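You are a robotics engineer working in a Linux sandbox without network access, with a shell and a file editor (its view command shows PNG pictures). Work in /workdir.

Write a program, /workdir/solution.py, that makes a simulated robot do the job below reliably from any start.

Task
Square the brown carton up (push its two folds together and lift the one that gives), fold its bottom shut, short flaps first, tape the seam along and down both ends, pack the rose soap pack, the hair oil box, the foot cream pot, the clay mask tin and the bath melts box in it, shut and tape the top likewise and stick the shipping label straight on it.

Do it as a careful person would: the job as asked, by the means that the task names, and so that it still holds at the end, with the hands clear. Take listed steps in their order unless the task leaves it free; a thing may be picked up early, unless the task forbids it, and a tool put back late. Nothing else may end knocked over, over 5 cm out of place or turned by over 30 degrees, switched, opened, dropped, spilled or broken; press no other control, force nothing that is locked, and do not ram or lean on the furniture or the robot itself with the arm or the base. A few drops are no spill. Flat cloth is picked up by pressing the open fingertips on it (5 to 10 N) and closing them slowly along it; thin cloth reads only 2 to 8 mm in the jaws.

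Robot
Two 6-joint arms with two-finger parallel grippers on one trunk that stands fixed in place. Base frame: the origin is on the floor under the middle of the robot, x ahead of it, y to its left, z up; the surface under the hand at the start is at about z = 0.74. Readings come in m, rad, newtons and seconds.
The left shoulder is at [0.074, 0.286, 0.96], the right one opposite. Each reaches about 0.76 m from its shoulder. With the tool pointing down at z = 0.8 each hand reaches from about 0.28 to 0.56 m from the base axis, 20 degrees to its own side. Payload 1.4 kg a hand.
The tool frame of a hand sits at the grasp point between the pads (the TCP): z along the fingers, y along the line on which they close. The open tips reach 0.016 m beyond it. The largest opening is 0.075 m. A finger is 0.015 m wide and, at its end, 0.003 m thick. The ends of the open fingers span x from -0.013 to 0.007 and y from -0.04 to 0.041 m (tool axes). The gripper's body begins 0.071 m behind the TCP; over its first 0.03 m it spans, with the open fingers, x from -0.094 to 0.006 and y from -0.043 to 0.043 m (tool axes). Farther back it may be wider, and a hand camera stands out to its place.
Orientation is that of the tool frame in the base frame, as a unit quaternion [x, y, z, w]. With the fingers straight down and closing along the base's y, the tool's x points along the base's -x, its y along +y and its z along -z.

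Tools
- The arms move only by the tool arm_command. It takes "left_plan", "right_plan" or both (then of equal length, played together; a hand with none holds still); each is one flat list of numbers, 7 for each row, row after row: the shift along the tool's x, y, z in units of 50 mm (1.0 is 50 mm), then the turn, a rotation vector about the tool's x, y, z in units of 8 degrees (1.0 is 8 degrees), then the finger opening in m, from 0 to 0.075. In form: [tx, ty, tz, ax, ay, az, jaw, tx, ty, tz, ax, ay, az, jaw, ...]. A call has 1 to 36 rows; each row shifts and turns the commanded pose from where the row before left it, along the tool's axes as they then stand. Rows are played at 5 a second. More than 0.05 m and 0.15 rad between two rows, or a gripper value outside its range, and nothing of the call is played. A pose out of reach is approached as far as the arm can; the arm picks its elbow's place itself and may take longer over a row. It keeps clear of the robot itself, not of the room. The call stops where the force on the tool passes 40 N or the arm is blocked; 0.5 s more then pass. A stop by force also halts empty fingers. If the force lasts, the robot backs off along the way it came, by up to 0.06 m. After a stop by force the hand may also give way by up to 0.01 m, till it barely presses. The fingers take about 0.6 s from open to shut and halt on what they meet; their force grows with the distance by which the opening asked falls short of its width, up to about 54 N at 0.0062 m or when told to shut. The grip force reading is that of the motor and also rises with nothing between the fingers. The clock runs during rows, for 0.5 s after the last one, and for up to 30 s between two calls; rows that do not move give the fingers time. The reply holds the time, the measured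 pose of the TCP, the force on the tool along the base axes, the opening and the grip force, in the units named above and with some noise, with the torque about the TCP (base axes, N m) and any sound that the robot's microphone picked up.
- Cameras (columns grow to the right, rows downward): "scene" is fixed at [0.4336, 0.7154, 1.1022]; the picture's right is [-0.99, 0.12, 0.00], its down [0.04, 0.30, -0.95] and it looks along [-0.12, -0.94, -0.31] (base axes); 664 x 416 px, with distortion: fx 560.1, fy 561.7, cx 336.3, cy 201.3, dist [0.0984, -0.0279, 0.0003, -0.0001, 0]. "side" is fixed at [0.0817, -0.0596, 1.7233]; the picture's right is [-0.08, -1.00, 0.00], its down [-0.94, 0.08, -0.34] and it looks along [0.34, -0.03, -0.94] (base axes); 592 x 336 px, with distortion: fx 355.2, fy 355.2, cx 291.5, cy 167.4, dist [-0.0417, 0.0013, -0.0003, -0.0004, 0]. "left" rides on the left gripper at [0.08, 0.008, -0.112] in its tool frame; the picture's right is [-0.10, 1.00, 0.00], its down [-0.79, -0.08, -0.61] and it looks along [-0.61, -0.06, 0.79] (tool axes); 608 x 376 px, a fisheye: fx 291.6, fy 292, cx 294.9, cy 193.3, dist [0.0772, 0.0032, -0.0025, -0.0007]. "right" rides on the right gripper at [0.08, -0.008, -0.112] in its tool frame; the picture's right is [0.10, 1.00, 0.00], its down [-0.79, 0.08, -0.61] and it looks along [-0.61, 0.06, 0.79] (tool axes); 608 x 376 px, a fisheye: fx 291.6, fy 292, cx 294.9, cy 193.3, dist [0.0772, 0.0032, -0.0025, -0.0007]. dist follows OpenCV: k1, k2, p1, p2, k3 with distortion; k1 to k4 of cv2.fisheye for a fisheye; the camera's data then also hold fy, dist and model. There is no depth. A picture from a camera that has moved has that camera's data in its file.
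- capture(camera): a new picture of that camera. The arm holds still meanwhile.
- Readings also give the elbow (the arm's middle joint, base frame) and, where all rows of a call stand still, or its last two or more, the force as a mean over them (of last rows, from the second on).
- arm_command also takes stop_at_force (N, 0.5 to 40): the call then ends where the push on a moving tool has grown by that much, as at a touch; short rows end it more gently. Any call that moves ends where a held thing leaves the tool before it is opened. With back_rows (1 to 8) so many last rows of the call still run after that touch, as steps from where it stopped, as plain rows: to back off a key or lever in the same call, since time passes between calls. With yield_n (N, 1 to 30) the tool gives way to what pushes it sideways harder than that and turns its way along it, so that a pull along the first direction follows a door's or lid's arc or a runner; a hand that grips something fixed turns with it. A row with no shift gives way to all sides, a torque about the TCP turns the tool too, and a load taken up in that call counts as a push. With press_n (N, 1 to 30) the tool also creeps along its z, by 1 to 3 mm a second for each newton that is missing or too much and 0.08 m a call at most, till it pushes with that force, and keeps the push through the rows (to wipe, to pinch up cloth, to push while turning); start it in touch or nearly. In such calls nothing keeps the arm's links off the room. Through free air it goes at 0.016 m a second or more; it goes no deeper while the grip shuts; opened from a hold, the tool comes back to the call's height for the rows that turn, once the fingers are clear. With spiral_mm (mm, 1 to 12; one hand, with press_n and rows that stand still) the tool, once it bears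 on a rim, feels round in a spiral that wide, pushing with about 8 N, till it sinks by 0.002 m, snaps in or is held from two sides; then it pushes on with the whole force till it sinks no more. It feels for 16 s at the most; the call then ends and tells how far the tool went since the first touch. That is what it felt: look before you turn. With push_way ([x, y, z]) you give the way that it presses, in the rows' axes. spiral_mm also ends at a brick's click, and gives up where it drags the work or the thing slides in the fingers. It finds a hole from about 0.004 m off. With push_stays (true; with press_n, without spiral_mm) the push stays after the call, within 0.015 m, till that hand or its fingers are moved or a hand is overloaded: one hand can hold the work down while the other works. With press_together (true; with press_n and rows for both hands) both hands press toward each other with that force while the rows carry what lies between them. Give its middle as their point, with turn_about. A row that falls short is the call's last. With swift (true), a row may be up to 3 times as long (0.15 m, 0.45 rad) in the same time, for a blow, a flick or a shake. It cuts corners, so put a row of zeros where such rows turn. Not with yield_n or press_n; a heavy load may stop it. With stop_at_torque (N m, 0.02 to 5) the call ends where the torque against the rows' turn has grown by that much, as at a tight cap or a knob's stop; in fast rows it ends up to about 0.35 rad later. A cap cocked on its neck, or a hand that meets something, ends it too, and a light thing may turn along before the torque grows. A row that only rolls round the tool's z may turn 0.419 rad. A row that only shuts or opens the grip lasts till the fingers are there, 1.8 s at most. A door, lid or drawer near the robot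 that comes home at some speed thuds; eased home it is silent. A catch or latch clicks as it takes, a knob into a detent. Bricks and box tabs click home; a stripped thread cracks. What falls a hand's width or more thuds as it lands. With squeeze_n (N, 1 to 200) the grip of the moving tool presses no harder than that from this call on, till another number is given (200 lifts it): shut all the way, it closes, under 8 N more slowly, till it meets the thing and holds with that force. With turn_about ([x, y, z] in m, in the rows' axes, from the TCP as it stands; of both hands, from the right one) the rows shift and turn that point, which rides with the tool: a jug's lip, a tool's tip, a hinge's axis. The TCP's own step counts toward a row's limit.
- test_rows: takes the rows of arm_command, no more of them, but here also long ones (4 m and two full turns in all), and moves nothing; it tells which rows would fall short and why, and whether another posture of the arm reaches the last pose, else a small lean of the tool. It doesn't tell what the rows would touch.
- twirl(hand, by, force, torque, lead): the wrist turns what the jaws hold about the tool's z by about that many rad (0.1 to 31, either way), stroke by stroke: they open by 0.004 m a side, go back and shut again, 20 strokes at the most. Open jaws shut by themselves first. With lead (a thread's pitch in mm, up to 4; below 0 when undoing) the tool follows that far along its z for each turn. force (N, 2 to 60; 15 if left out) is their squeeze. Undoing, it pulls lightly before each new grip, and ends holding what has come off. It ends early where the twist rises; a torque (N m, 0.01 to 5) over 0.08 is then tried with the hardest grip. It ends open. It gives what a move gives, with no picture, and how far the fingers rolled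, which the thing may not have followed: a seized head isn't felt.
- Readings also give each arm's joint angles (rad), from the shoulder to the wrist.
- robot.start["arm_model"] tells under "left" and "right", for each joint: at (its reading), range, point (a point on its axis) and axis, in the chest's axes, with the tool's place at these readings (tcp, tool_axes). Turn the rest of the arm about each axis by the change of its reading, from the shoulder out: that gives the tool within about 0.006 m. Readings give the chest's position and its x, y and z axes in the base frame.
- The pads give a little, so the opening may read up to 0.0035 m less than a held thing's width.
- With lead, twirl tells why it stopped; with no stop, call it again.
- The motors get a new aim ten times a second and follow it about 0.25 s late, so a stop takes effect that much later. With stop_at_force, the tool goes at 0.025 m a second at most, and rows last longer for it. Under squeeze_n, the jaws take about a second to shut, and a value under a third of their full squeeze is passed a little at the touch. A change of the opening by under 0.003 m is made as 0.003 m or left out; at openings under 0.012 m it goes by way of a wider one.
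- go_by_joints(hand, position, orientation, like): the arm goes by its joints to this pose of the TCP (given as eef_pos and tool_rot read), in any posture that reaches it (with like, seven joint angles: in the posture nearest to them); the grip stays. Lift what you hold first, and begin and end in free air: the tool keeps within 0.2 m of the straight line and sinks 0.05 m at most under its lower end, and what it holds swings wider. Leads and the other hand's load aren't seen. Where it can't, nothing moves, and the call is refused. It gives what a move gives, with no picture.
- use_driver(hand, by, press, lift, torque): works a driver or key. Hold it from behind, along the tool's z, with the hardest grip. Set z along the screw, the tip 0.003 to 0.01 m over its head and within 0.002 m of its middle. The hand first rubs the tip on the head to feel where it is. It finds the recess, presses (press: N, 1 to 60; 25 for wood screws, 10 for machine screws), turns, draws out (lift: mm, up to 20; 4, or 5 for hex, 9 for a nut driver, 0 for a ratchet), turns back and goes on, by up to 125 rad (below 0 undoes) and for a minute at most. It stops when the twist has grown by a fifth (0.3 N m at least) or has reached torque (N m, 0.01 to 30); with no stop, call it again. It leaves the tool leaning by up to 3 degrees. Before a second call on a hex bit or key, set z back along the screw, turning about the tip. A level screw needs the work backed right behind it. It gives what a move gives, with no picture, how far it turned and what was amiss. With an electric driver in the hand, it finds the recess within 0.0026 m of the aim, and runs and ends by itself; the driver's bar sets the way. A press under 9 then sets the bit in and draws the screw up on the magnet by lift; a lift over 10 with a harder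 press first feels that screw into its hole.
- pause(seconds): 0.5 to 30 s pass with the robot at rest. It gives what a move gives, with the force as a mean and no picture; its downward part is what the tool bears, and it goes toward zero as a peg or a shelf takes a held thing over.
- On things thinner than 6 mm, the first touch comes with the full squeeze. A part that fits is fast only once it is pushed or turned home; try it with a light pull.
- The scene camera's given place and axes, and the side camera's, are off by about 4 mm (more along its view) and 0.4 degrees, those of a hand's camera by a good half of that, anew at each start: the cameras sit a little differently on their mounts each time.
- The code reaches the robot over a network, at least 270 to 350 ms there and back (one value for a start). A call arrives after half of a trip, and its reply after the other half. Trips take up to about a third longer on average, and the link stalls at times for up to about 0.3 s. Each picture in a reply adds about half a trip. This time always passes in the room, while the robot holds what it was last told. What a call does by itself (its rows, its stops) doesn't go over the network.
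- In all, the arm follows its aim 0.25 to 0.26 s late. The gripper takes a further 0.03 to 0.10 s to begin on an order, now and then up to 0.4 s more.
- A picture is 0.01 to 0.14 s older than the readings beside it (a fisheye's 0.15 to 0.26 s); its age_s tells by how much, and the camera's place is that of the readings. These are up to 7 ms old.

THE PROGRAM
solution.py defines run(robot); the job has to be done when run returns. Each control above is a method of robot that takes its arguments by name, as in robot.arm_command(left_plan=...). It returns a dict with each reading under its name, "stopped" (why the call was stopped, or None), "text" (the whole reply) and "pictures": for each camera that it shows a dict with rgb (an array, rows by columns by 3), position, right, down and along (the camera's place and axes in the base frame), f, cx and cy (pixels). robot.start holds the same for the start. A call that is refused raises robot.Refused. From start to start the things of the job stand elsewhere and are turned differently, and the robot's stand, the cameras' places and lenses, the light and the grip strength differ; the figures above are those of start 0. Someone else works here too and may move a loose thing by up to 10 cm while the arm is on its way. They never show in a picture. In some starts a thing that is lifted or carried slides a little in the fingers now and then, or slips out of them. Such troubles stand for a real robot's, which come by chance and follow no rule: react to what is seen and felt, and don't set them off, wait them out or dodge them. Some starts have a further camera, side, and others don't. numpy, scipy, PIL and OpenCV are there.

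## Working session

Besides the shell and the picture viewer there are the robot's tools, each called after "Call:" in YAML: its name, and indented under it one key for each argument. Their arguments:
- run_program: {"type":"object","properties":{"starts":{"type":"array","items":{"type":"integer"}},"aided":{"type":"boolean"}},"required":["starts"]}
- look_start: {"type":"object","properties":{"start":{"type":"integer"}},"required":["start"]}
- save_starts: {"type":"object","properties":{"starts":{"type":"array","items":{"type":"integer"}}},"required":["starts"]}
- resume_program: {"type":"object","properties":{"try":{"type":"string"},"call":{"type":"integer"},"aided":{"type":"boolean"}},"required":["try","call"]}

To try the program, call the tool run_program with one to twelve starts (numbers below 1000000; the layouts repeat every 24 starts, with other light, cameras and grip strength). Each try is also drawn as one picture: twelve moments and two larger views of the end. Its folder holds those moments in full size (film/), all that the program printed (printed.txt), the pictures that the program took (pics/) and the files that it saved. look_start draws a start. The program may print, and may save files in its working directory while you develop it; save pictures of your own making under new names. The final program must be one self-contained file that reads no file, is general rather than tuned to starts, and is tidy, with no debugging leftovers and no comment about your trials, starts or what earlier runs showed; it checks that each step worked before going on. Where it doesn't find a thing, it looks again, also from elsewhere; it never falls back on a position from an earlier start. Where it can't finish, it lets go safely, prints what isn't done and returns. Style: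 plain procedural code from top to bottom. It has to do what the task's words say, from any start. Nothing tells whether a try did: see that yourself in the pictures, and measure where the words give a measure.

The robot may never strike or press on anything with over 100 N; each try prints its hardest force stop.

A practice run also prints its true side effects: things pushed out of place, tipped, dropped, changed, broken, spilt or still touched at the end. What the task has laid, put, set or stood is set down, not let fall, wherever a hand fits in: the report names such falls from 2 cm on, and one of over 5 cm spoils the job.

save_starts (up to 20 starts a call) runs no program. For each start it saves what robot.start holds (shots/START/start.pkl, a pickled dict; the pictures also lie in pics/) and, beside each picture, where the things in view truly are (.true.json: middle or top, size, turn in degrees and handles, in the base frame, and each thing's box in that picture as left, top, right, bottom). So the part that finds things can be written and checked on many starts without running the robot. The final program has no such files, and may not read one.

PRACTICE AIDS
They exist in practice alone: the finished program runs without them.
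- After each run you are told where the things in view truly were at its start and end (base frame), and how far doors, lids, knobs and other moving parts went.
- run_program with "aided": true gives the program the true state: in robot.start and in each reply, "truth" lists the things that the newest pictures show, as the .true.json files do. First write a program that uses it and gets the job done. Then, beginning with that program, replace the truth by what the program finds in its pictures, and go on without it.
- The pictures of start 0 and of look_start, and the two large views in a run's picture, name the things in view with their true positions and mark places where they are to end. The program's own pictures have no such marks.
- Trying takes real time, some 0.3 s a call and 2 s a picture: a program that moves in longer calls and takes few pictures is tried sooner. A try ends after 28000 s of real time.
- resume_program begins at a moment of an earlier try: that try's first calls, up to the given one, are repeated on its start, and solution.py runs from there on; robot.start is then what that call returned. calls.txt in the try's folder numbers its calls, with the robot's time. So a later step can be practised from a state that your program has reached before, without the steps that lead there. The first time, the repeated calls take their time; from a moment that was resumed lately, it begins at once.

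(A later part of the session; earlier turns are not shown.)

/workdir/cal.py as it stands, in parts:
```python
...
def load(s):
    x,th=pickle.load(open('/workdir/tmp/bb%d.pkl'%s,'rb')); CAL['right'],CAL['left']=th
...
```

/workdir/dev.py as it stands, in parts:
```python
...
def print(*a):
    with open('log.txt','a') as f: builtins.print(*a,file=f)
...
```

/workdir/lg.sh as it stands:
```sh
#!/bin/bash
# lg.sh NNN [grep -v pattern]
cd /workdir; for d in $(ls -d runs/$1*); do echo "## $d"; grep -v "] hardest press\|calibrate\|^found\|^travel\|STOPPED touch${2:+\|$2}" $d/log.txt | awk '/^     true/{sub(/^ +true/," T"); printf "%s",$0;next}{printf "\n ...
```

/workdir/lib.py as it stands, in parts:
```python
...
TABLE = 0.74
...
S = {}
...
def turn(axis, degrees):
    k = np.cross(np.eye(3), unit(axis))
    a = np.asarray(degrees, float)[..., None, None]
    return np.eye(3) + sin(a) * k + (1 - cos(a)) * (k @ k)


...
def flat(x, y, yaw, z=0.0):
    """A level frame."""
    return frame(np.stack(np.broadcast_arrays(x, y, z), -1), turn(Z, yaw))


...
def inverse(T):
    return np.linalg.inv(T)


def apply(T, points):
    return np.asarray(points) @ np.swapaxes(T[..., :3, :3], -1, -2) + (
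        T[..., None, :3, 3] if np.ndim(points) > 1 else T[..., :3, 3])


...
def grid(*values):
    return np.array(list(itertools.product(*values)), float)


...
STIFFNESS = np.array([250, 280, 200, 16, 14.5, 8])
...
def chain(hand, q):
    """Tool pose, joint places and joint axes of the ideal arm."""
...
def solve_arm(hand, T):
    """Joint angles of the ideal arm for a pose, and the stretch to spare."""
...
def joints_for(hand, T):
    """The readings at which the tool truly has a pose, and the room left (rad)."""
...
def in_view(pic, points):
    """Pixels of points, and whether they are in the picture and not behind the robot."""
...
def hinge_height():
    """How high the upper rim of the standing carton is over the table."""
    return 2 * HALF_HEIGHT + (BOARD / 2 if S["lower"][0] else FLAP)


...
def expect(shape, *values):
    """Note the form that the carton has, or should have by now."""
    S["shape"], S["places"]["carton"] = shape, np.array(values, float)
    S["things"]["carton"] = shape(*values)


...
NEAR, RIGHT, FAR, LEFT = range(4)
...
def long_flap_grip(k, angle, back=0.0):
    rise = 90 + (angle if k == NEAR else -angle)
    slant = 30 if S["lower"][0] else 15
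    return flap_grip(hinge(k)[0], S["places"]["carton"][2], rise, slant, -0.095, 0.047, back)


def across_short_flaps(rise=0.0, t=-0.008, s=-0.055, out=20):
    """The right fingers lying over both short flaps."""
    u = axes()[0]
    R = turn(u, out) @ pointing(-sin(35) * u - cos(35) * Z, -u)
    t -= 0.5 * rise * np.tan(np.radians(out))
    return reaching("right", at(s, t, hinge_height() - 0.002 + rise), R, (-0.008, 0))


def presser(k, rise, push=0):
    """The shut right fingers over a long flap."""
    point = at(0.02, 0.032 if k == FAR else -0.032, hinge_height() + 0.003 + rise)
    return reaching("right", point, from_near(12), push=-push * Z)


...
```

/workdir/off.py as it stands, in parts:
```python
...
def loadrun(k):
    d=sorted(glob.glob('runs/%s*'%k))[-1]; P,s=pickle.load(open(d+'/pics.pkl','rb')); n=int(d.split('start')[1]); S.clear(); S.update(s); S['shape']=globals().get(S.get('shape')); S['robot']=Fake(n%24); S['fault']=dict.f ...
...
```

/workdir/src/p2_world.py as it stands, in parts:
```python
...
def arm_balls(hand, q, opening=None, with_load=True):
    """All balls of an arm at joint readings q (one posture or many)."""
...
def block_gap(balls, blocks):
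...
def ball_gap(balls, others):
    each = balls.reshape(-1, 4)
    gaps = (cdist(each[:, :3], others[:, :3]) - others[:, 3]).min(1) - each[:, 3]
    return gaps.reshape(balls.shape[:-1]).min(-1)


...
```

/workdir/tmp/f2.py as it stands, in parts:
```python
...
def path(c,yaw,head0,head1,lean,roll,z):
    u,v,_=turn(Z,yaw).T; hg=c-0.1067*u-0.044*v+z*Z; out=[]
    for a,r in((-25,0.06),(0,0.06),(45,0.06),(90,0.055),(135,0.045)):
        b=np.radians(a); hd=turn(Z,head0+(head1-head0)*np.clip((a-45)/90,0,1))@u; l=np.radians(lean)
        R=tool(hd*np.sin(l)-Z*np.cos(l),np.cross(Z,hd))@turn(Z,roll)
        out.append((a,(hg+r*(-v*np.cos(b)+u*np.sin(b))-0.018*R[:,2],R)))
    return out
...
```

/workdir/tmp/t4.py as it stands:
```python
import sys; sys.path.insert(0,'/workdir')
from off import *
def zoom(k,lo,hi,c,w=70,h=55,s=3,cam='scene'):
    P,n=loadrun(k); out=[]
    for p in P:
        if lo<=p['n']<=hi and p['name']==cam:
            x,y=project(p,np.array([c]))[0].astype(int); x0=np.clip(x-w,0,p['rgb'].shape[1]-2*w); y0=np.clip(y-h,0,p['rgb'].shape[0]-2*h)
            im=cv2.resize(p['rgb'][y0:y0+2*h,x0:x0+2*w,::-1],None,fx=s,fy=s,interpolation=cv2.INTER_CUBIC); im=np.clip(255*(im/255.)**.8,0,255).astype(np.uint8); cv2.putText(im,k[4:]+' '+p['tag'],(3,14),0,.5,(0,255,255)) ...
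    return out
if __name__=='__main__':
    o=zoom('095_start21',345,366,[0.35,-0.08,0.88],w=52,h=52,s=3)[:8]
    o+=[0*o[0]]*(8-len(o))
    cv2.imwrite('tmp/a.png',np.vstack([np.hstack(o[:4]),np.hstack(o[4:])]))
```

View /workdir/tmp/a.png

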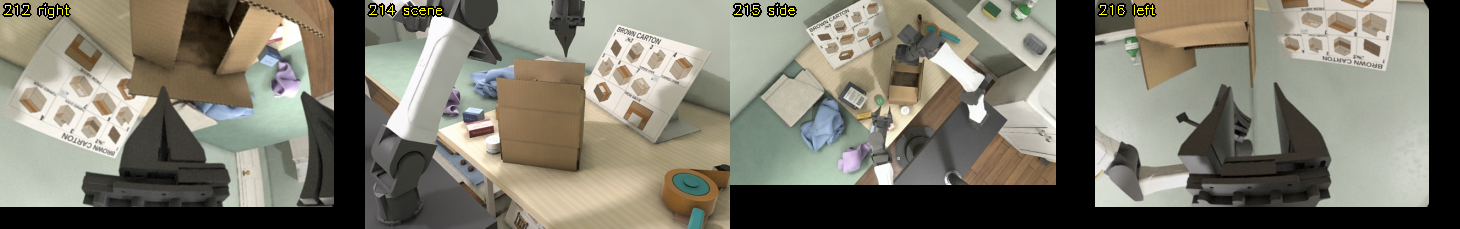

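```bash
cd /workdir && cat > tmp/c5.py <<'E'
import sys; sys.path.insert(0,'/workdir')
from off import *
s,d=pickle.load(open('runs/095_start23/mark_3.pkl','rb')); S.update(s); S['shape']=standing
TF=np.radians([0.25,0.4,0.3,1.1,1.1,0.4])*STIFFNESS
def ghost(h,q):
    T,p,a=chain(h,q); J=np.c_[np.cross(a,T[:3,3]-p),a]
    return np.linalg.norm((np.linalg.solve(J,(grid(*[[-1,1]]*6)*TF).T))[:3],axis=0).max()
print(S['places']['carton'],S['edge'],TF)
for n,T in (('hover',across_short_flaps(0.09, s=-0.025)),('0.05',across_short_flaps(0.05)),('0',across_short_flaps()),('o1',across_short_flaps(0.03, -0.012)),('o2',across_short_flaps(0.095, -0.012, -0.035, 35)),('pr',presser(FAR,0.08)),('pr',presser(FAR,0))):
    q,r=joints_for('right',T); print(n,T[:3,3],np.round(np.degrees(q)),'%.3f'%r,'spare %.3f'%solve_arm('right',T)[1],'spare read %.3f'%solve_arm('right',chain('right',q)[0])[1],'ghost %.0f'%ghost('right',q),T[:3,2]@turn(Z,S['places']['carton'][2]))
print(S['fault']['right'][:6])
E
python3 tmp/c5.py; grep -h "passed its limit" runs/0[89]*/log.txt | wc -l; grep "passed its limit" runs/09[0-9]*/log.txt | cut -c1-130
```

```text
[  0.469  -0.208 -55.521  93.594   0.197  64.545  -4.369  69.713] 0.29200000000000015 [1.091 1.955 1.047 0.307 0.278 0.056]
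hover [ 0.429 -0.204  1.016] [-3. 27. 73. 79. 58. 45.] 0.109 spare 0.061 spare read 0.068 ghost 18 [-0.438  0.307 -0.845]
0.05 [ 0.42  -0.178  0.976] [-0. 31. 81. 74. 51. 43.] 0.204 spare 0.078 spare read 0.087 ghost 17 [-0.574  0.28  -0.77 ]
0 [ 0.427 -0.173  0.926] [ 0. 34. 87. 64. 51. 44.] 0.378 spare 0.092 spare read 0.101 ghost 16 [-0.574  0.28  -0.77 ]
o1 [ 0.42  -0.178  0.956] [-0. 31. 85. 70. 51. 43.] 0.277 spare 0.087 spare read 0.096 ghost 16 [-0.574  0.28  -0.77 ]
o2 [ 0.405 -0.212  1.018] [-8. 21. 88. 73. 43. 31.] 0.218 spare 0.096 spare read 0.104 ghost 16 [-0.574  0.47  -0.671]
pr [ 0.503 -0.209  1.009] [ 12.  39.  44.  79.  85. -24.] 0.102 spare 0.012 spare read 0.018 ghost 32 [-0.     0.276 -0.961]
pr [ 0.504 -0.208  0.93 ] [ 13.  39.  63.  65.  86. -24.] 0.356 spare 0.039 spare read 0.046 ghost 21 [-0.     0.208 -0.978]
[-0.253  0.729 -0.154  2.833 -0.834  2.803]
55
runs/095_start21/log.txt:   [818] STOPPED stopped in row 4 (right hand): the force on the tool passed its limit at 44 N (the readi
runs/095_start21/log.txt:   [820] STOPPED stopped in row 19 (right hand): the force on the tool passed its limit at 44 N (the read
runs/095_start21/log.txt:   [821] STOPPED stopped in row 19 (right hand): the force on the tool passed its limit at 44 N (the read
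runs/095_start23/log.txt:   [223] STOPPED stopped in row 2 (right hand): the force on the tool passed its limit at 50 N (the readi
runs/095_start23/log.txt:   [225] STOPPED stopped in row 4 (right hand): the force on the tool passed its limit at 47 N (the readi
```

```bash
cd /workdir && sed -n '/^def arm_balls/,/^def clearance/p' src/p2_world.py; sed -n '/^def hand_balls/,/^def [a-z]/p' src/p2_world.py; sed -n '/^def carton_blocks/,/^def [a-z]/p' src/p6_things.py; cat > tmp/c5.py <<'E'
import sys; sys.path.insert(0,'/workdir')
from off import *
for run in ('23','21','7'):
  s,d=pickle.load(open('runs/095_start%s/mark_3.pkl'%run,'rb')); S.update(s); S['shape']=standing
  v=S['places']['carton'].copy(); v[4]=0; v[6]=-8; expect(standing,*v); B=S['things']['carton']
  C=inverse(flat(*v[:3],TABLE))
  idx={n:min(range(len(B)),key=lambda i:np.linalg.norm(apply(C,B[i][0][:3,3])-[0,t,hinge_height()+0.04])) for n,t in (('near',-0.077),('far',0.08))}
  L=arm_balls('left',joints_for('left',long_flap_grip(FAR,-8))[0],0.003)
  print(run,v[:3])
  for out,t in ((20,-0.008),(10,-0.004),(5,0),(0,0)):
    row=[]
    for rise,s_ in ((0.09,-0.025),(0.07,-0.04),(0.05,-0.055),(0.025,-0.055),(0,-0.055)):
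        T=across_short_flaps(rise,t,s_,out); q,r=joints_for('right',T); b=arm_balls('right',q,0.0)
        row.append('n%d f%d L%d r%.2f'%(1000*block_gap(b,[B[idx['near']]]),1000*block_gap(b,[B[idx['far']]]),1000*ball_gap(b,L),r))
    print(out,t,' | '.join(row))
E
python3 tmp/c5.py
```

```text
def arm_balls(hand, q, opening=None, with_load=True):
    """All balls of an arm at joint readings q (one posture or many)."""
    T, places = true_chain(hand, q)
    own = hand_balls(max(S["jaw"][hand], width(hand)) if opening is None else opening)
    if with_load and S["held"][hand] is not None:
        own = np.vstack([own, S["held"][hand]])
    t = np.linspace(0, 1, 7)[:, None]
    links = np.concatenate([places[..., [k], :] * (1 - t) + places[..., [k + 1], :] * t
                            for k in (1, 2, 3)], -2)
    links = np.concatenate([links, np.full(links[..., :1].shape, 0.047)], -1)
    motor = np.concatenate([places[..., 5:, :], np.full(places[..., 5:, :1].shape, 0.033)], -1)
    return np.concatenate([put(T, own), links, motor], -2)


def block_gap(balls, blocks):
    gap = np.full(balls.shape[:-2], 1.0)
    for T, half, is_round in blocks:
        local = np.abs((balls[..., :3] - T[:3, 3]) @ T[:3, :3])
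        if is_round:
            local[..., 0], local[..., 1] = np.hypot(local[..., 0], local[..., 1]), 0
        out = local - half
        away = np.linalg.norm(np.maximum(out, 0), axis=-1) + np.minimum(out.max(-1), 0)
        gap = np.minimum(gap, (away - balls[..., 3]).min(-1))
    return gap


def ball_gap(balls, others):
    each = balls.reshape(-1, 4)
    gaps = (cdist(each[:, :3], others[:, :3]) - others[:, 3]).min(1) - each[:, 3]
    return gaps.reshape(balls.shape[:-1]).min(-1)


def clearance(hand, q, opening=None, skip=()):
def hand_balls(opening):
    """Fingers, gripper body and camera in the tool frame."""
    finger = np.vstack([rod((0, 0, 0.011), (0, 0.012, -0.055), 0.007, 0.014),
                        rod((-0.002, 0, 0.011), (-0.042, 0.008, -0.04), 0.007, 0.014),
                        rod((-0.042, 0.01, -0.045), (-0.08, 0.014, -0.06), 0.014),
                        rod((-0.02, 0.012, -0.055), (-0.04, 0.012, -0.055), 0.015)])
    finger[:, 1] += opening / 2
    body = [rod((-0.074, y, -0.083), (-0.014, y, -0.083), 0.023)
            for y in (-0.025, 0, 0.025)]
    return np.vstack([finger, finger * [1, -1, 1, 1], *body,
                      rod((-0.044, 0, -0.11), (-0.044, 0, -0.18), 0.038),
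                      rod((0, 0, -0.125), (0.07, 0, -0.122), 0.011),
                      [[0.085, 0, -0.119, 0.022]]])


def put(T, balls):
23 [  0.469  -0.208 -55.521]
20 -0.008 n35 f107 L115 r0.11 | n7 f84 L101 r0.10 | n-2 f73 L91 r0.20 | n-6 f65 L87 r0.29 | n-6 f57 L87 r0.38
10 -0.004 n56 f93 L102 r0.11 | n44 f87 L89 r0.11 | n17 f63 L81 r0.11 | n10 f50 L79 r0.11 | n9 f43 L79 r0.18
5 0 n64 f84 L70 r0.07 | n57 f79 L67 r0.10 | n40 f65 L70 r0.11 | n21 f45 L71 r0.10 | n19 f35 L72 r0.11
0 0 n69 f80 L60 r-0.09 | n63 f74 L44 r0.02 | n57 f69 L35 r0.10 | n35 f45 L42 r0.10 | n26 f35 L53 r0.11
21 [  0.371  -0.172 -54.193]
20 -0.008 n23 f95 L116 r0.15 | n6 f83 L101 r0.27 | n-2 f73 L91 r0.39 | n-6 f65 L86 r0.49 | n-6 f57 L87 r0.59
10 -0.004 n51 f92 L103 r0.10 | n22 f65 L91 r0.11 | n13 f56 L81 r0.22 | n10 f50 L79 r0.32 | n9 f42 L79 r0.41
5 0 n65 f84 L95 r0.10 | n43 f66 L83 r0.10 | n23 f46 L74 r0.13 | n21 f40 L72 r0.23 | n20 f29 L73 r0.32
0 0 n69 f79 L60 r0.04 | n63 f73 L60 r0.10 | n36 f46 L71 r0.10 | n26 f35 L70 r0.14 | n26 f19 L70 r0.23
7 [  0.363  -0.21  -55.736]
20 -0.008 n26 f98 L115 r0.11 | n6 f83 L101 r0.20 | n-2 f73 L91 r0.32 | n-6 f65 L87 r0.42 | n-6 f57 L87 r0.52
10 -0.004 n55 f93 L103 r0.11 | n26 f70 L90 r0.11 | n13 f56 L81 r0.18 | n10 f50 L79 r0.27 | n9 f43 L79 r0.37
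5 0 n65 f84 L95 r0.10 | n47 f70 L83 r0.11 | n23 f46 L74 r0.10 | n21 f40 L72 r0.20 | n20 f30 L73 r0.29
0 0 n69 f80 L60 r0.07 | n63 f73 L65 r0.10 | n37 f47 L71 r0.10 | n26 f35 L70 r0.12 | n26 f19 L70 r0.21
```

```bash
cd /workdir && N=600 W=210 ./lg.sh 095_start13 | sed -n '/== 7 at/,$p' | awk '/out of reach/{c++; if(c>6)next}{print}' | head -90; cat src/p9f_pack.py
```

```text
== 7 at call 488 t=915 open its top
pack rose soap pack [24 28] 0.016 ('shift_good', 'right', array([ 0.258, -0.3 , 270. ]))
 seen rose soap pack [ 0.238 0.094 51.422] 0.68 err 0 1 yaw 0.4
 off [-0. 1. -2.]
pack rose soap pack [24 28] 0.015 None
 seen rose soap pack [ 0.261 -0.299 102.114] 0.86 err 1 0 yaw -0.9
 seen [ 0.418 -0.224 -58.803 90.837 -3.711 -34.996 -16.385 -38.688] 0.75 err 0 -2 yaw 0.2 sh 89 bT=-2 fT=-15 lT=-38 rT=-34
 off [ 2. -1. -2.] T [0.483, -0.182, 0.79] -59.0 tilt 90 sh 89 bT=-2 fT=-15 lT=-38 rT=-34
 good (array([55., 31., 21.]), 2, 0)
== 8 at call 535 t=1002 pack the rose soap pack
pack hair oil box [20 24] 0.017 ('shift_good', 'left', array([ 0.308, 0.075, 60. ]))
 seen hair oil box [ 0.368 0.102 93.7 ] 0.38 err 5 1 yaw 6.7
 seen hair oil box [ 0.39 0.12 53.082] 0.34 err 27 19 yaw -33.9
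choose left viewing [ 0. 0. 35.] ease 0.030
choose right viewing [ 0. 0. 35.] ease 0.031
 seen hair oil box [ 0.364 0.101 87.41 ] 0.64 err 1 0 yaw 0.4
 off [-4. -1. -0.]
pack hair oil box [20 24] 0.025 None
 seen hair oil box [ 0.308 0.078 72.036] 0.47 err 1 1 yaw 0.0
 seen hair oil box [ 0.308 0.077 72.023] 0.46 err 1 0 yaw 0.0
 seen [ 0.417 -0.226 -59.249 90.847 -3.1 -34.955 -15.974 -38.756] 0.83 err 0 -4 yaw -0.2 sh 89 bT=-2 fT=-15 lT=-38 rT=-34
 off [-0. 0. -4.] T [0.483, -0.182, 0.79] -59.0 tilt 90 sh 89 bT=-2 fT=-15 lT=-38 rT=-34
 good (array([-44., 35., 24.]), 1, 0)
== 9 at call 589 t=1098 pack the hair oil box
pack foot cream pot [28 32] 0.031 None
 seen foot cream pot [0.283 0.174 0. ] 0.52 err 0 0 yaw 26.0
 seen [ 0.417 -0.226 -59.256 91.108 -3.108 -34.926 -15.324 -40.005] 0.81 err 0 -4 yaw -0.3 sh 89 bT=-2 fT=-15 lT=-38 rT=-34
 off [ 0. -0. -2.] T [0.486, -0.182, 0.79] -60.0 tilt 90 sh 89 bT=-2 fT=-15 lT=-38 rT=-34
 good (array([-63., -21., 26.]), -81, 0)
== 10 at call 616 t=1142 pack the foot cream pot
pack clay mask tin [ 0 12] 0.025 None
 seen clay mask tin [ 0.24 -0.003 0. ] 0.64 err -1 1 yaw -39.0
 seen [ 0.42 -0.221 -60.373 91.554 -3.294 -36.421 -14.699 -38.096] 0.78 err 1 -1 yaw -0.4 sh 89 bT=-2 fT=-15 lT=-38 rT=-34
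 off [ 1. -0. -4.] T [0.492, -0.18, 0.79] -63.0 tilt 90 sh 89 bT=-2 fT=-15 lT=-38 rT=-34
 good (array([ -6., -20., 18.]), -44, 0)
== 11 at call 644 t=1184 pack the clay mask tin
pack bath melts box [28 32] 0.027 None
 seen bath melts box [ 0.427 0.21 30.794] 0.17 err -5 39 yaw 2.8
 seen bath melts box [ 0.434 0.275 61.93 ] 0.23 err 2 104 yaw 33.9
choose left viewing [ 0.06 0. 50. ] ease 0.026
 [649] left hand out of reach, approached as far as the arm can: row 6 (row 6: the arm would meet the robot's body; short by 0.022 m and 0.087 rad)
 [651] left hand out of reach, approached as far as the arm can: row 1 (row 1: the arm would meet the robot's body; short by 0.009 m and 0.035 rad)
 [652] left hand out of reach, approached as far as the arm can: row 1 (row 1: the arm would meet the robot's body; short by 0.03 m and 0.105 rad)
 [654] left hand out of reach, approached as far as the arm can: row 1 (row 1: the arm would meet the robot's body; short by 0.008 m and 0.017 rad)
 [655] left hand out of reach, approached as far as the arm can: row 1 (row 1: the arm would meet the robot's body; short by 0.029 m and 0.087 rad)
choose right viewing [ 0. 0. 35.] ease 0.031
 seen bath melts box [ 0.443 0.2 118.62 ] 0.15 err 11 29 yaw 0.6
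 seen bath melts box [ 0.561 0.15 103.918] 0.21 err 129 -21 yaw -14.1
choose left viewing [ 0. -25. 35.] ease 0.025
choose right viewing [ 0. 0. 35.] ease 0.031
 seen bath melts box [ 0.432 0.164 31.982] 0.22 err 0 -7 yaw 4.0
 seen bath melts box [ 0.56 0.149 102.068] 0.25 err 128 -22 yaw -15.9
choose left viewing [ 0.06 0. 50. ] ease 0.030
 [667] left hand out of reach, approached as far as the arm can: row 8 (row 8: the arm would meet the robot's body; short by 0.032 m and 0.105 rad)
choose right viewing [ 0. 0. 35.] ease 0.029
 seen bath melts box [ 0.429 0.168 203.109] 0.25 err -3 -3 yaw -4.9
 seen bath melts box [ 0.546 0.149 77.181] 0.20 err 114 -22 yaw -40.8
TROUBLE [678] the bath melts box is not seen T [0.492, -0.18, 0.79] -63.0 tilt 90 sh 89 fT=-15 lT=-38
 seen [ 0.425 -0.218 -62.98 90.99 -2.34 -35.347 -14.95 -38.491] 0.85 err 1 -2 yaw 0.0 sh 89 bT=-2 rT=-34
pack bath melts box [28 32] 0.027 None
 seen bath melts box [ 0.439 0.198 59.464] 0.18 err 7 27 yaw 31.5
 seen bath melts box [ 0.429 0.277 63.158] 0.28 err -3 106 yaw 35.2
choose left viewing [ 0.06 0. 50. ] ease 0.026
choose right viewing [ 0. 0. 35.] ease 0.031
 seen bath melts box [ 0.453 0.2 31.094] 0.17 err 21 29 yaw 3.1
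 seen bath melts box [ 0.57 0.151 128.114] 0.21 err 138 -20 yaw 10.1
choose left viewing [ 0. -25. 35.] ease 0.024
choose right viewing [ 0. 0. 35.] ease 0.031
 seen bath melts box [ 0.43 0.167 202.964] 0.24 err -2 -4 yaw -5.0
 seen bath melts box [ 0.563 0.149 102.943] 0.26 err 131 -22 yaw -15.1
choose left viewing [ 0.06 0. 50. ] ease 0.030
choose right viewing [ 0. 0. 35.] ease 0.030
 seen bath melts box [ 0.434 0.168 201.601] 0.24 err 2 -3 yaw -6.4
 seen bath melts box [ 0.553 0.15 255.231] 0.19 err 121 -21 yaw -42.8
TROUBLE [718] the bath melts box is not seen T [0.492, -0.18, 0.79] -63.0 tilt 90 sh 89 fT=-15 lT=-38
 seen [ 0.425 -0.218 -63.008 90.929 -2.351 -35.292 -14.949 -38.47 ] 0.84 err 1 -2 yaw -0.0 sh 89 bT=-2 rT=-34
pack bath melts box [28 32] 0.027 None
 seen bath melts box [ 0.429 0.209 30.237] 0.15 err -3 38 yaw 2.2
 seen bath melts box [ 0.43 0.277 66.176] 0.22 err -2 106 yaw 38.2
choose left viewing [ 0.06 0. 50. ] ease 0.026
choose right viewing [ 0. 0. 35.] ease 0.031
 seen bath melts box [ 0.429 0.167 204.641] 0.31 err -3 -4 yaw -3.4
 seen bath melts box [ 0.569 0.151 127.607] 0.21 err 137 -20 yaw 9.6
choose left viewing [ 0. -25. 35.] ease 0.023
choose right viewing [ 0. 0. 35.] ease 0.031
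 seen bath melts box [ 0.43 0.167 24.741] 0.27 err -2 -4 yaw -3.3
 seen bath melts box [ 0.569 0.151 129.79 ] 0.21 err 137 -20 yaw 11.8
choose left viewing [ 0.06 0. 50. ] ease 0.030
choose right viewing [ 0. 0. 35.] ease 0.030
 seen bath melts box [ 0.43 0.167 204.654] 0.27 err -2 -4 yaw -3.3
# ---------------------------------------------------------------------- packing

SLOTS = {"rose soap pack": (0.053, 0.031), "hair oil box": (-0.046, 0.038),
         "foot cream pot": (-0.065, -0.03), "clay mask tin": (-0.004, -0.028),
         "bath melts box": (0.061, -0.033)}
FLOOR = TABLE + 0.009


def spreader(k, angle, reach=0.055):
    """Shut fingers on the inner face of a short flap."""
    hand, R = ("left", from_left(24)) if k == LEFT else ("right", from_near(8))
    middle, inward = hinge(k)
    normal = cos(angle) * inward - sin(angle) * Z
    point = middle + reach * (sin(angle) * inward + cos(angle) * Z) + 0.003 * normal
    return reaching(hand, point, R, (0.007 * (k == LEFT), 0), -4 * (angle < 0) * normal)


def near_flap_grip(angle, reach=0.055):
    u, v = axes()
    along = cos(angle) * Z + sin(angle) * v
    return frame(hinge(NEAR)[0] + 0.04 * u + reach * along, pointing(-along, -u))


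def spread_long_flaps():
    """With the far flap in the left hand, bend both long flaps outward."""
    def bend(*parts):
        move([turned(held, hinge(FAR)[0], axes()[0], -40 * part) for part in parts],
             [near_flap_grip(-16 * part) for part in parts], step=0.012)

    held = turned(S["aim"]["left"], hinge(FAR)[0], axes()[0], -flap_angles()[FAR])
    travel("right", near_flap_grip(flap_angles()[NEAR], 0.12), 0.05, exact=False)
    go("right", near_flap_grip(flap_angles()[NEAR]))
    grip("right", 0.0)
    bend(0.33, 0.67, 1)
    #D show("long spread"); tru()
    wait(5)
    bend(0.55)
    grip("right", 0.03)
    move(right=near_flap_grip(-9, 0.13))
    let_flap_go()
    see_flaps(HANDS, near=(-16, 0), far=(-30, -6))


def spread_short_flaps():
    """Bend the short flaps outward, to make room for a hand in the carton."""
    approach(lambda: {"left": spreader(LEFT, 8, 0.12), "right": spreader(RIGHT, 8, 0.12)}, 0.0)
    move(spreader(LEFT, 15), spreader(RIGHT, 15))
    settle(*HANDS)
    move(*[[spreader(k, angle) for angle in range(0, -65, -16)] for k in (LEFT, RIGHT)], step=0.012)
    #D show("spread"); tru()
    wait(5)
    move(*[[spreader(k, -45), spreader(k, -15, 0.07), spreader(k, -10, 0.13)] for k in (LEFT, RIGHT)])
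    see_flaps(HANDS, left=(-62, -14), right=(-62, -14))


def hold_of(name, spin, lean, short=0.0):
    """The hand on a good, in the good's frame: turned about it, leaning, and short of its middle."""
    height = GOODS[name][0][2]
    low = max(0.3 * height, 0.008 + 0.008 * abs(sin(lean)), 0.033 + 0.085 * sin(lean) - 0.135 * cos(lean))
    tip = np.array([(0.62 * height - low) * np.tan(np.radians(lean)) - short, 0, low])
    return flat(0, 0, spin) @ tip_at(tip, pointing(sin(lean) * X - cos(lean) * Z, -X))


def spins_of(name):
    (length, _, _), is_round, _ = GOODS[name]
    return range(0, 360, 20 if is_round else 90 if length < 0.06 else 180)


def span_of(name, hold):
    """How wide a good is between the jaws."""
    (length, across, _), is_round, _ = GOODS[name]
    along, sideways = np.abs(hold[:2, 1])
    if is_round:
        return length
    return min(length * along + across * sideways, (across + 0.035 * along) / (sideways + 1e-6))


def good_balls(name, hold):
    (length, across, height), is_round, _ = GOODS[name]
    x, y = (length - height) / 2, (across - height) / 2
    middles = ring(0, 0, height / 2, x, y, 6) if is_round else grid([-x, 0, x], [-y, y], [height / 2])
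    return put(inverse(hold), np.c_[middles, np.full(6, height / 2)])


def hover(T, rise=0.06):
    return shifted(T, rise * Z - 0.3 * rise * T[..., :3, 2])


def taking_ease(hand, name, places, holds, opening=None):
    """How comfortably a hand takes a good from each place (x, y, yaw) with each hold."""
    poses = flat(*np.transpose(places), TABLE)[:, None] @ np.array(holds)
    poses = np.stack([poses, hover(poses)], -3)
    q, room = joints_for(hand, poses)
    score = 0.2 * room.min(-1)
    some = score > -0.01
    if some.any():
        opening = min(OPEN, GOODS[name][0][1] + 0.024) if opening is None else opening
        gaps = clearance(hand, q[some], opening, (name, "table", "arm")).min(-1)
        cameras = apply(poses[some][:, 0], [0.085, 0, -0.119])[:, 2] - 0.022 - TABLE
        score[some] = np.min([score[some], gaps, cameras], 0)
    return score


def in_slot(name, lean, rise=0.0):
    """The right hand with a good in the carton, leaning toward the nearer end and the nearer side."""
    s, t = SLOTS[name]
    T = flat(*at(s, t, 0)[:2], S["places"]["carton"][2], FLOOR + 0.005 + rise)
    T = T @ frame(R=turn(X, 12 * np.sign(t)) @ turn(Z, 180 * (s < 0))) @ hold_of(name, 0, lean)
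    return T if rise < 0.15 else reaching("right", apply(T, 0.016 * Z), T[:3, :3])


def slot_leans(name):
    """The least and the greatest lean with which the right hand fits in."""
    leans = np.arange(-12, 41, 4)
    poses = [[in_slot(name, lean, rise) for rise in (0.008, 0.04, 0.08, 0.11)] for lean in leans]
    score = ease("right", poses, GOODS[name][0][1] + 0.004, ("arm", "table", *GOODS)).min(1)
    return leans[score > min(0.004, score.max() - 0.002)][[0, -1]]


def holds_for(name, leans, spins=None):
    return [hold_of(name, spin, lean) for lean in leans for spin in spins or spins_of(name)]


def any_holds(name):
    """All holds on a good, the better ones first."""
    leans = 15, 0, 30, 40, 47, 54
    if GOODS[name][1]:
        return holds_for(name, leans)
    holds = [hold_of(name, spin + skew, lean, short) for skew in (0, 12, -12, 24, -24)
             for short in (0, 0.21 * GOODS[name][0][0]) for lean in leans for spin in spins_of(name)]
    return [hold for hold in holds if span_of(name, hold) < 0.066]


def best_ease(hand, name, holds):
    return taking_ease(hand, name, [S["places"][name]], holds).max()


def free_spots(name, hands, leans, margin):
    """Free places for a good, and how comfortably some hand could take it from there."""
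    spots = grid(np.arange(S["edge"] + 0.06, 0.6, 0.025), np.arange(-0.3, 0.23, 0.025))
    balls = np.c_[spots, np.full((len(spots), 2), [TABLE + 0.03, np.hypot(*GOODS[name][0][:2]) / 2])]
    spots = spots[(block_gap(balls[:, None], all_but(name)) > 0.012)
                  & (block_gap(balls[:, None], S["things"]["carton"]) > margin)]
    places = np.array([(*spot, yaw) for spot in spots for yaw in range(0, 360, 30)]).reshape(-1, 3)
    holds = holds_for(name, leans, [0])
    rating = np.max([taking_ease(hand, name, places, holds).max(1) for hand in hands], 0)
    rating = rating.reshape(len(spots), *((12, 1) if GOODS[name][1] else (2, 6)))
    return places, np.broadcast_to(rating.max(1, keepdims=True), rating.shape).ravel()


def plan_shift(name, places, rating, holds, opening=None):
    """How comfortably a good can be brought to one of some rated places, and how: hand, hold, place."""
    rating = np.minimum(rating, 0.02) - 0.005 * np.hypot(*(places - S["places"][name])[:, :2].T)
    best = (-1.0, None)
    for hand in HANDS:
        taking = taking_ease(hand, name, [S["places"][name]], holds, opening)[0].clip(max=0.018)
        taking -= 0.004 * np.arange(len(holds)) / len(holds)
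        for k in np.argsort(-taking)[:10]:
            some = rating > best[0] + 0.001
            if taking[k] > best[0] + 0.001 and some.any():
                score = taking_ease(hand, name, places[some], [holds[k]], opening)[:, 0]
                score = np.minimum(score, rating[some])
                if min(score.max(), taking[k]) > best[0]:
                    best = min(score.max(), taking[k]), (hand, holds[k], places[some][score.argmax()])
    return best


def finger_holds(name, way):
    """Shut fingers that move a good along a way: from behind it, or nearly upright on its top."""
    top, way = GOODS[name][0][2], turn(Z, -S["places"][name][2]) @ unit(way)
    holds = []
    for behind, leans in ((True, (25, 45, 58, 68)), (False, (10, 28))):
        for roll, lean in grid((0, 60, -60), leans):
            R = turn(Z, np.arange(0, 360, 20)) @ pointing(sin(lean) * X - cos(lean) * Z, -X) @ turn(Z, roll)
            if not behind:
                holds += list(tip_at((top + 0.005) * Z - 0.22 * GOODS[name][0][1] * way, R))
                continue
            spots = (top - 0.004) * Z - np.arange(0.022, 0.08, 0.003)[:, None, None] * way
            options = frame(spots - R @ [0, 0, 0.016 - 0.009 / cos(lean)], R)
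            gaps = block_gap(put(options, hand_balls(0.0)[:30]), good_blocks(name, 0, 0, 0, 0))
            holds += list(options[(gaps > 0.001).argmax(0), range(len(R))])
    return holds


def plan_drag(name):
    """As plan_shift, for a fingertip that moves a good over the table to where it can be gripped."""
    here, best = S["places"][name], (-1.0, None)
    for way in ring(0, 0, 0, 1, 1, 16):
        ways = np.outer([0.035, 0.06, 0.09], way)
        passing = flat(*(here + np.linspace(0.4, 1, 4)[:, None, None] * ways).T, TABLE)
        free = block_gap(put(passing, good_balls(name, np.eye(4))), all_but(name)).min(1) > 0.004
        places = here + ways[free & (here[0] + ways[:, 0] > S["edge"] + 0.05)]
        if len(places):
            rating = np.min([np.max([taking_ease(hand, name, places + off * X, any_holds(name)).max(1)
                                     for hand in HANDS], 0) for off in (0, 0.012)], 0)
            if rating.max() > best[0]:
                best = max(best, plan_shift(name, places, rating, finger_holds(name, way), 0.0),
                           key=lambda each: each[0])
    return best


def plan_bringing(name, spots):
    """A shift of a good to one of some spots or, if that is too tight, a drag: ease, step and how."""
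    score, how = plan_shift(name, *spots, any_holds(name))
    if score < 0:
        dragged, way = plan_drag(name)
        if dragged > score + 0.002:
            return dragged, drag_good, way
    return score, shift_good, how


def plan_gathering(name):
    """The step that a good needs now, if it would be hard to reach beside the open carton."""
    things, place = dict(S["things"]), S["places"]["carton"]
    S["lower"] = (90, 90, 90, 90)
    first = standing(*work_place(0.37), 90, 0, 0, 0, 0)
    future = standing(*work_place(0.42, 0.08), 90, -8, -40, -22, -40)
    S["things"] = {key: things[key] for key in things if key not in GOODS} | {"carton": future}
    balls = put(flat(*S["places"][name], TABLE), good_balls(name, np.eye(4)))
    spots = None
    if (block_gap(balls, first + future + flat_carton(*place[:3])) < 0.008
            or max(best_ease(hand, name, any_holds(name)) for hand in HANDS) < 0.008):
        S["things"] = things | {"carton": first + future + flat_carton(*place[:3])}
        spots = free_spots(name, HANDS, (15, 35), 0.045)
    S["things"], S["lower"] = things, (0, 0, 0, 0)
    return plan_bringing(name, spots) if spots else (0.0, None, None)


def packing_holds(name):
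    least, most = slot_leans(name)
    return holds_for(name, (*np.linspace(least, most, 3)[[1, 0, 2]], most + 6, least - 6))


def plan_packing(name):
    """How comfortably a good can be taken for packing, and the step that it needs first."""
    best = best_ease("right", name, packing_holds(name)), None, None
    if best[0] < 0.008:
        other = plan_bringing(name, free_spots(name, ["right"], slot_leans(name), 0.03))
        if other[0] > best[0] + 0.002:
            return other
    return best


def take_good(hand, name, holds):
    """Pick a good up with the best of some holds, and tell which."""
    chosen = []

    def hovers():
        score = np.minimum(taking_ease(hand, name, [S["places"][name]], holds)[0], 0.012)
        chosen[:] = [holds[np.argmax(score - 0.004 * np.arange(len(holds)) / len(holds))]]
        return {hand: hover(flat(*S["places"][name], TABLE) @ chosen[0], 0.07)}

    for _ in range(3):
        approach(hovers, OPEN, name)
        hovers()
        hold = chosen[0]
        T = flat(*S["places"][name], TABLE) @ hold
        S["jaw"][hand] = min(OPEN, span_of(name, hold) + 0.024)
        go(hand, hover(T, 0.04))
        go(hand, T, step=0.015)
        grip(hand, 0.0, 25)
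        if min(abs(width(hand) + 0.001 - size) for size in GOODS[name][0]) < 0.006:
            del S["things"][name]
            S["load"] = name, hand, hold
            carry(hand, good_balls(name, hold), 0.8)
            move(**{hand: hover(T, 0.07)})
            return hold
        grip(hand, OPEN)
        move(**{hand: hover(T, 0.07)})
    raise Failed("the %s cannot be gripped" % name)


def set_down(hand, T, wider):
    """Lower what is held till it stands, near a pose, and open the fingers by some more."""
    go(hand, shifted(T, 0.012 * Z), step=0.015)
    for _ in range(2):
        if pose(hand)[2, 3] > T[2, 3] + 0.003:
            feel(hand, (T[2, 3] - 0.008 - pose(hand)[2, 3]) * Z, 8)
    #D log("   off", np.round(1000 * (pose(hand) - T)[:3, 3]))
    S["load"] = None
    carry(hand)
    grip(hand, min(OPEN, width(hand) + wider))


def lay_good(name, hand, hold, place):
    T = flat(*place, TABLE) @ hold
    travel(hand, hover(T, 0.06), exact=False)
    set_down(hand, T, 0.02)
    remember(name, place + [0, 0, 0 if GOODS[name][1] else wrap(heading(hold @ frame(R=turn(Z, 90))), 90)])
    move(**{hand: hover(T, 0.07)})


def shift_good(name, hand, hold, place):
    park(OTHER[hand])
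    take_good(hand, name, [hold])
    lay_good(name, hand, hold, place)


def drag_good(name, hand, hold, place):
    way = place - S["places"][name]
    park(OTHER[hand])
    travel(hand, hover(flat(*S["places"][name], TABLE) @ hold), 0.0, exact=False)
    if see_thing(name, hand):
        return
    T = flat(*S["places"][name], TABLE) @ hold
    tip = apply(T, 0.016 * Z)
    down = 8 * Z * (tip[2] > TABLE + GOODS[name][0][2])
    go(hand, shifted(T, 0.75e-3 * down))
    move(**{hand: [loaded(hand, T, -down, tip),
                   loaded(hand, shifted(T, way), 3 * unit(way) - down, tip + way)]}, step=0.008)
    #D show("dragged")
    move(**{hand: [shifted(T, 0.9 * way + 0.01 * Z), hover(shifted(T, 0.9 * way))]})
    remember(name, S["places"][name] + way)
    see_thing(name, hand)


def gather_goods():
    """Bring the goods that the standing carton would cut off to better places."""
    for name in sorted(GOODS, key=lambda name: -S["places"][name][0]):
        for _ in range(3):
            score, step, how = plan_gathering(name)
            #D step and log("gather", name, "%.3f" % score, step.__name__, how and (how[0], how[2]))
            if not how or score < -0.012:
                break
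            step(name, *how)


def open_for_packing():
    if S["shape"] is lying:
        stand_up(*work_place(0.42, 0.08))
    else:
        grip_long_flap(FAR)
    spread_long_flaps()
    spread_short_flaps()


def fell_in(name):
    """Whether a good that was lost over the open carton is gone from the table."""
    s, t, _ = apply(inverse(flat(*S["places"]["carton"][:3])), S["places"][name] * [1, 1, 0])
    if abs(s) > HALF_LENGTH + 0.04 or abs(t) > HALF_WIDTH + 0.02:
        return False
    try:
        see_thing(name)
    except Failed:
        del S["things"][name]
    return name not in S["things"]


def pack_good(name):
    if name not in S["things"] or fell_in(name):
        return
    for _ in range(4):
        score, step, how = plan_packing(name)
        #D log("pack", name, slot_leans(name), "%.3f" % score, how and (step.__name__, how[0], how[2]))
        if score < -0.006:
            raise Failed("the %s is out of reach" % name)
        if not how:
            break
        step(name, *how)
    park("left")
    hold = take_good("right", name, packing_holds(name))
    lean = -np.degrees(np.arcsin(hold[2, 0]))
    lean = np.clip(lean, *slot_leans(name))
    travel("right", in_slot(name, lean, 0.19), exact=False)
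    see_carton("right")
    go("right", in_slot(name, lean, 0.18))
    go("right", [in_slot(name, lean, rise) for rise in (0.11, 0.055)])
    T = in_slot(name, lean)
    if width("right") < 0.02:
        raise Slipped("the %s has left the fingers" % name)
    set_down("right", T, 0.008)
    move(right=[shifted(T, -0.035 * T[:3, 2]), *[in_slot(name, lean, rise) for rise in (0.07, 0.11, 0.18)]])
    #D tru("right"); log("     good", good_truth(name))
```

```bash
cd /workdir && grep -n -A8 "^GOODS" src/p6_things.py; N=900 W=210 ./lg.sh 095_start13 | sed -n '1,/== 2 at/p' | head -50; grep -n "bath" runs/095_start13/log.txt | head -20 | cut -c1-200; sed -n '/^def good_blocks/,/^def [a-z]/p;/^def locate/,/^def [a-z]/p' src/p6_things.py src/p7_survey.py; python3 - <<'E'
import sys; sys.path.insert(0,'/workdir')
from off import *
P,n=loadrun('095_start13')
for p in P:
    t=p['truth'].get('bath melts box')
    if t: 
        k=(tuple(t['centre']),t.get('yaw'),t.get('tilt'))
        if k!=globals().get('last'): print(p['n'],k); last=k
E
```

```text
11:GOODS = {
12-    "rose soap pack": ((0.078, 0.05, 0.028), False, [((0.1, 0.07, -0.17), (0.6, 0.06, 0.07)),
13-                                                     ((-0.7, 0.45, -0.25), (0.6, 0.2, 0.12))]),
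14-    "hair oil box": ((0.092, 0.034, 0.034), False, [((-0.15, 0.07, 0.45), (0.7, 0.09, 0.16)),
15-                                                    ((-1.25, 0.23, 0.21), (0.35, 0.06, 0.09))]),
16-    "foot cream pot": ((0.05, 0.05, 0.038), True, [((0.3, -0.07, -0.18), (0.4, 0.06, 0.09))]),
17-    "clay mask tin": ((0.054, 0.054, 0.028), True, [((-0.5, -0.39, 0.08), (0.6, 0.12, 0.13))]),
18-    "bath melts box": ((0.056, 0.046, 0.036), False, [((-0.4, -0.22, -0.39), (0.8, 0.07, 0.11))])}
19-GUN_HEIGHT = TABLE + 0.03
## runs/095_start13

choose left viewing [ 0. 0. 35.] ease 0.025
 [49] left hand out of reach, approached as far as the arm can: row 8 (row 8: the arm would meet the robot's body; short by 0.019 m and 0.052 rad)
 [51] left hand out of reach, approached as far as the arm can: row 1 (row 1: the arm would meet the robot's body; short by 0.009 m and 0.017 rad)
 [52] left hand out of reach, approached as far as the arm can: row 1 (row 1: the arm would meet the robot's body; short by 0.037 m and 0.105 rad)
 [54] left hand out of reach, approached as far as the arm can: row 1 (row 1: the arm would meet the robot's body; short by 0.008 m and 0.017 rad)
 [55] left hand out of reach, approached as far as the arm can: row 1 (row 1: the arm would meet the robot's body; short by 0.033 m and 0.087 rad)
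choose left viewing [ 0. 0. 35.] ease 0.030
choose right viewing [ 0. 0. 35.] ease 0.031
== 0 at call 63 t=175 find the things
gather bath melts box 0.001 shift_good ('right', array([ 0.433, 0.175, 210. ]))
 seen bath melts box [ 0.581 -0.064 3.187] 0.78 err -1 -2 yaw -0.8
 off [12. 10. 8.]
gather foot cream pot 0.018 shift_good ('right', array([0.283, 0.175, 0. ]))
 seen foot cream pot [ 0.403 -0.107 -0. ] 0.69 err -1 1 yaw 26.0
 off [-0. 1. 0.]
== 1 at call 98 t=252 bring the goods within reach
choose right lifter_poses [ 0. 20. -0.01] ease 0.016
choose left stop_poses [15. 0.02 30. ] ease 0.016
choose right lifter_poses [ 0. 20. -0.01] ease 0.016
 seen [ 0.324 -0.256 -89.787] 0.75 err -1 -1 yaw 0.2 sh 2
 13 N gap 3.9
 16 N gap 18.4
 seen [ 0.326 -0.252 -90.087 18.66 ] 0.83 err 0 -2 yaw -0.1 sh 17
== crack2 at call 124 t=295 
choose left stop_poses [ 0. -0.02 32. ] ease 0.015
choose right corner_poses [ 0. 15. -0.005] ease 0.022
 seen [ 0.326 -0.25 -90.033 18.322] 0.78 err 0 0 yaw -0.0 sh 17
[136] 99 t=316 | l 310 -129 753 F -1 4 4 w0.0 | r 325 -338 887 F -2 -5 1 w0.0 T [0.326, -0.252, 0.744] -90.0 tilt 1 sh 102 lT=5
[138] pressed t=318 | l 311 -130 753 F 0 4 4 w0.0 | r 322 -335 886 F -1 -2 10 w0.0 T [0.325, -0.257, 0.744] -91.0 tilt 1 sh 106 lT=5
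[140] left off t=321 | l 315 -88 870 F 0 0 -2 w0.0 | r 323 -329 882 F 0 0 4 w0.0 T [0.327, -0.257, 0.742] -92.0 tilt 0 sh 108
[143] deep t=330 | l 244 421 1024 F 2 0 1 w0.0 | r 325 -255 848 F -2 -3 2 w0.0 T [0.327, -0.242, 0.742] -92.0 tilt 0 sh 135
choose left viewing [ 0. 0. 35.] ease 0.030
 seen [ 0.326 -0.242 -92.438 92.627] 0.78 err -1 0 yaw -0.4 sh 92
== 2 at call 151 t=356 square the carton up
59:found bath melts box [  0.583  -0.063 184.886] 0.72 err 1 -1 yaw 0.9
61:gather bath melts box 0.001 shift_good ('right', array([  0.433,   0.175, 210.   ]))
63:   seen bath melts box [ 0.581 -0.064  3.187] 0.78 err -1 -2 yaw -0.8
301:pack bath melts box [28 32] 0.027 None
303:   seen bath melts box [ 0.427  0.21  30.794] 0.17 err -5 39 yaw 2.8
304:   seen bath melts box [ 0.434  0.275 61.93 ] 0.23 err 2 104 yaw 33.9
318:   seen bath melts box [  0.443   0.2   118.62 ] 0.15 err 11 29 yaw 0.6
319:   seen bath melts box [  0.561   0.15  103.918] 0.21 err 129 -21 yaw -14.1
326:   seen bath melts box [ 0.432  0.164 31.982] 0.22 err 0 -7 yaw 4.0
327:   seen bath melts box [  0.56    0.149 102.068] 0.25 err 128 -22 yaw -15.9
341:   seen bath melts box [  0.429   0.168 203.109] 0.25 err -3 -3 yaw -4.9
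342:   seen bath melts box [ 0.546  0.149 77.181] 0.20 err 114 -22 yaw -40.8
343:TROUBLE [678] the bath melts box is not seen
347:pack bath melts box [28 32] 0.027 None
349:   seen bath melts box [ 0.439  0.198 59.464] 0.18 err 7 27 yaw 31.5
350:   seen bath melts box [ 0.429  0.277 63.158] 0.28 err -3 106 yaw 35.2
365:   seen bath melts box [ 0.453  0.2   31.094] 0.17 err 21 29 yaw 3.1
366:   seen bath melts box [  0.57    0.151 128.114] 0.21 err 138 -20 yaw 10.1
373:   seen bath melts box [  0.43    0.167 202.964] 0.24 err -2 -4 yaw -5.0
374:   seen bath melts box [  0.563   0.149 102.943] 0.26 err 131 -22 yaw -15.1
def good_blocks(name, x, y, yaw, z=TABLE):
    (length, across, height), is_round, _ = GOODS[name]
    return [block((-length / 2, length / 2), (-across / 2, across / 2), (0, height),
                  flat(x, y, yaw, z), is_round)]


def feeder_blocks(x, y, yaw):
def locate(name, pics, xs, ys, count=3):
    """The best place of a thing within ranges of x and y, and how well it fits there."""
    shape, parts, (first, last, step) = look_of(name)
    cover = [b for other, some in S["things"].items() if other != name for b in some]
    middle = np.mean([T[:3, 3] for T, _, _ in shape(0, 0, 0)], 0)

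    def taken(places):
        return block_gap(put(flat(*places.T), np.array([[*middle, 0.017]])), cover) < 0

    pitch = 0.02 if name in GOODS else 0.03
    places = grid(np.arange(*xs, pitch), np.arange(*ys, pitch), np.arange(first, last, step or 1))
    places, best = places[~taken(places) | taken(places).all()], (-1.0, None)
    starts = search(pics, parts, places, (pitch, pitch, step), count)
    if last == 180:
        (x, y, yaw), colour = starts[0]
        starts += [((x + along * cos(yaw), y + along * sin(yaw), yaw + more), colour)
                   for along, more in ((0, -22), (0, 22), (0, 90), (0.012, 0), (-0.012, 0))]
    elif name in GOODS:
        starts += [(starts[0][0] + off, starts[0][1]) for off in ring(0, 0, 0, 0.014, 0.014, 4)]
    for place, colour in starts:
        place, share, _ = fit(pics, shape, place, (0.015, 0.015, step or 0.01), cover,
                              (12, 8, 5, 3, 2.5))
        quality = min(colour, 0.4) * 2.5 * share * (0.5 if name in GOODS and taken(place) else 1)
        best = max(best, (quality, place), key=lambda each: each[0])
    return best[1], best[0]


def table_edge(pics):
3 ((0.582, -0.062, 0.758), -176.0, 0)
82 ((0.432, 0.171, 0.765), -152.0, 15)
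```

```bash
cd /workdir && cat tmp/z.py | head -20; python3 tmp/z.py 095_start13 76 680 left,right,side,scene 0.432,0.171,0.76 0.12 1.5 5 >/dev/null; python3 - <<'E'
import sys; sys.path.insert(0,'/workdir')
from off import *
P,n=loadrun('095_start13')
c=np.array([0.432,0.171,0.76]); out=[]
P2=[p for p in P if p['n']>80 and in_view(p,c[None])[1][0]]
P2.sort(key=lambda p:np.linalg.norm(p['eye']-c))
ims=[cv2.resize(p['rgb'][:,:,::-1],(608,376)) for p in P2[:12:3]]
cv2.imwrite('tmp/a.png',np.vstack([np.hstack(ims[:2]),np.hstack(ims[2:4])])); print([p['tag'] for p in P2[:12:3]])
print({k:v for k,v in S['places'].items()})
E
```

```text
import sys; sys.path.insert(0,'/workdir'); sys.path.insert(0,'/workdir/tmp')
from t4 import *
k=sys.argv[1]; lo,hi=int(sys.argv[2]),int(sys.argv[3]); cam=sys.argv[4]; c=[float(x) for x in sys.argv[5].split(',')]; w=int(sys.argv[6]); s=float(sys.argv[7]); cols=int(sys.argv[8])
o=zoom(k,lo,hi,c,w=w,h=w,s=s,cam=cam)
o+=[0*o[0]]*(-len(o)%cols)
cv2.imwrite(sys.argv[9] if len(sys.argv)>9 else 'tmp/a.png',np.vstack([np.hstack(o[i:i+cols]) for i in range(0,len(o),cols)]))
['726 right', '593 right', '665 right', '698 right']
{'carton': array([  0.425,  -0.218, -63.008,  90.929,  -2.351, -35.292, -14.949, -38.47 ]), 'card': array([ 0.574, -0.32 , -0.223]), 'gun': array([ 0.503, -0.654,  9.635]), 'label': array([ 0.44 ,  0.015, -0.211]), 'rose soap pack': array([  0.261,  -0.299, 282.114]), 'hair oil box': array([ 0.308,  0.077, 72.023]), 'foot cream pot': array([0.283, 0.174, 0.   ]), 'clay mask tin': array([ 0.24 , -0.003,  0.   ]), 'bath melts box': array([  0.433,   0.175, 210.   ])}Traceback (most recent call last):
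  File "/workdir/tmp/z.py", line 3, in <module>
    k=sys.argv[1]; lo,hi=int(sys.argv[2]),int(sys.argv[3]); cam=sys.argv[4]; c=[float(x) for x in sys.argv[5].split(',')]; w=int(sys.argv[6]); s=float(sys.argv[7]); cols=int(sys.argv[8])
                                                                                                                             ~~~^^^^^^^^^^^^^
ValueError: invalid literal for int() with base 10: '0.12'
```

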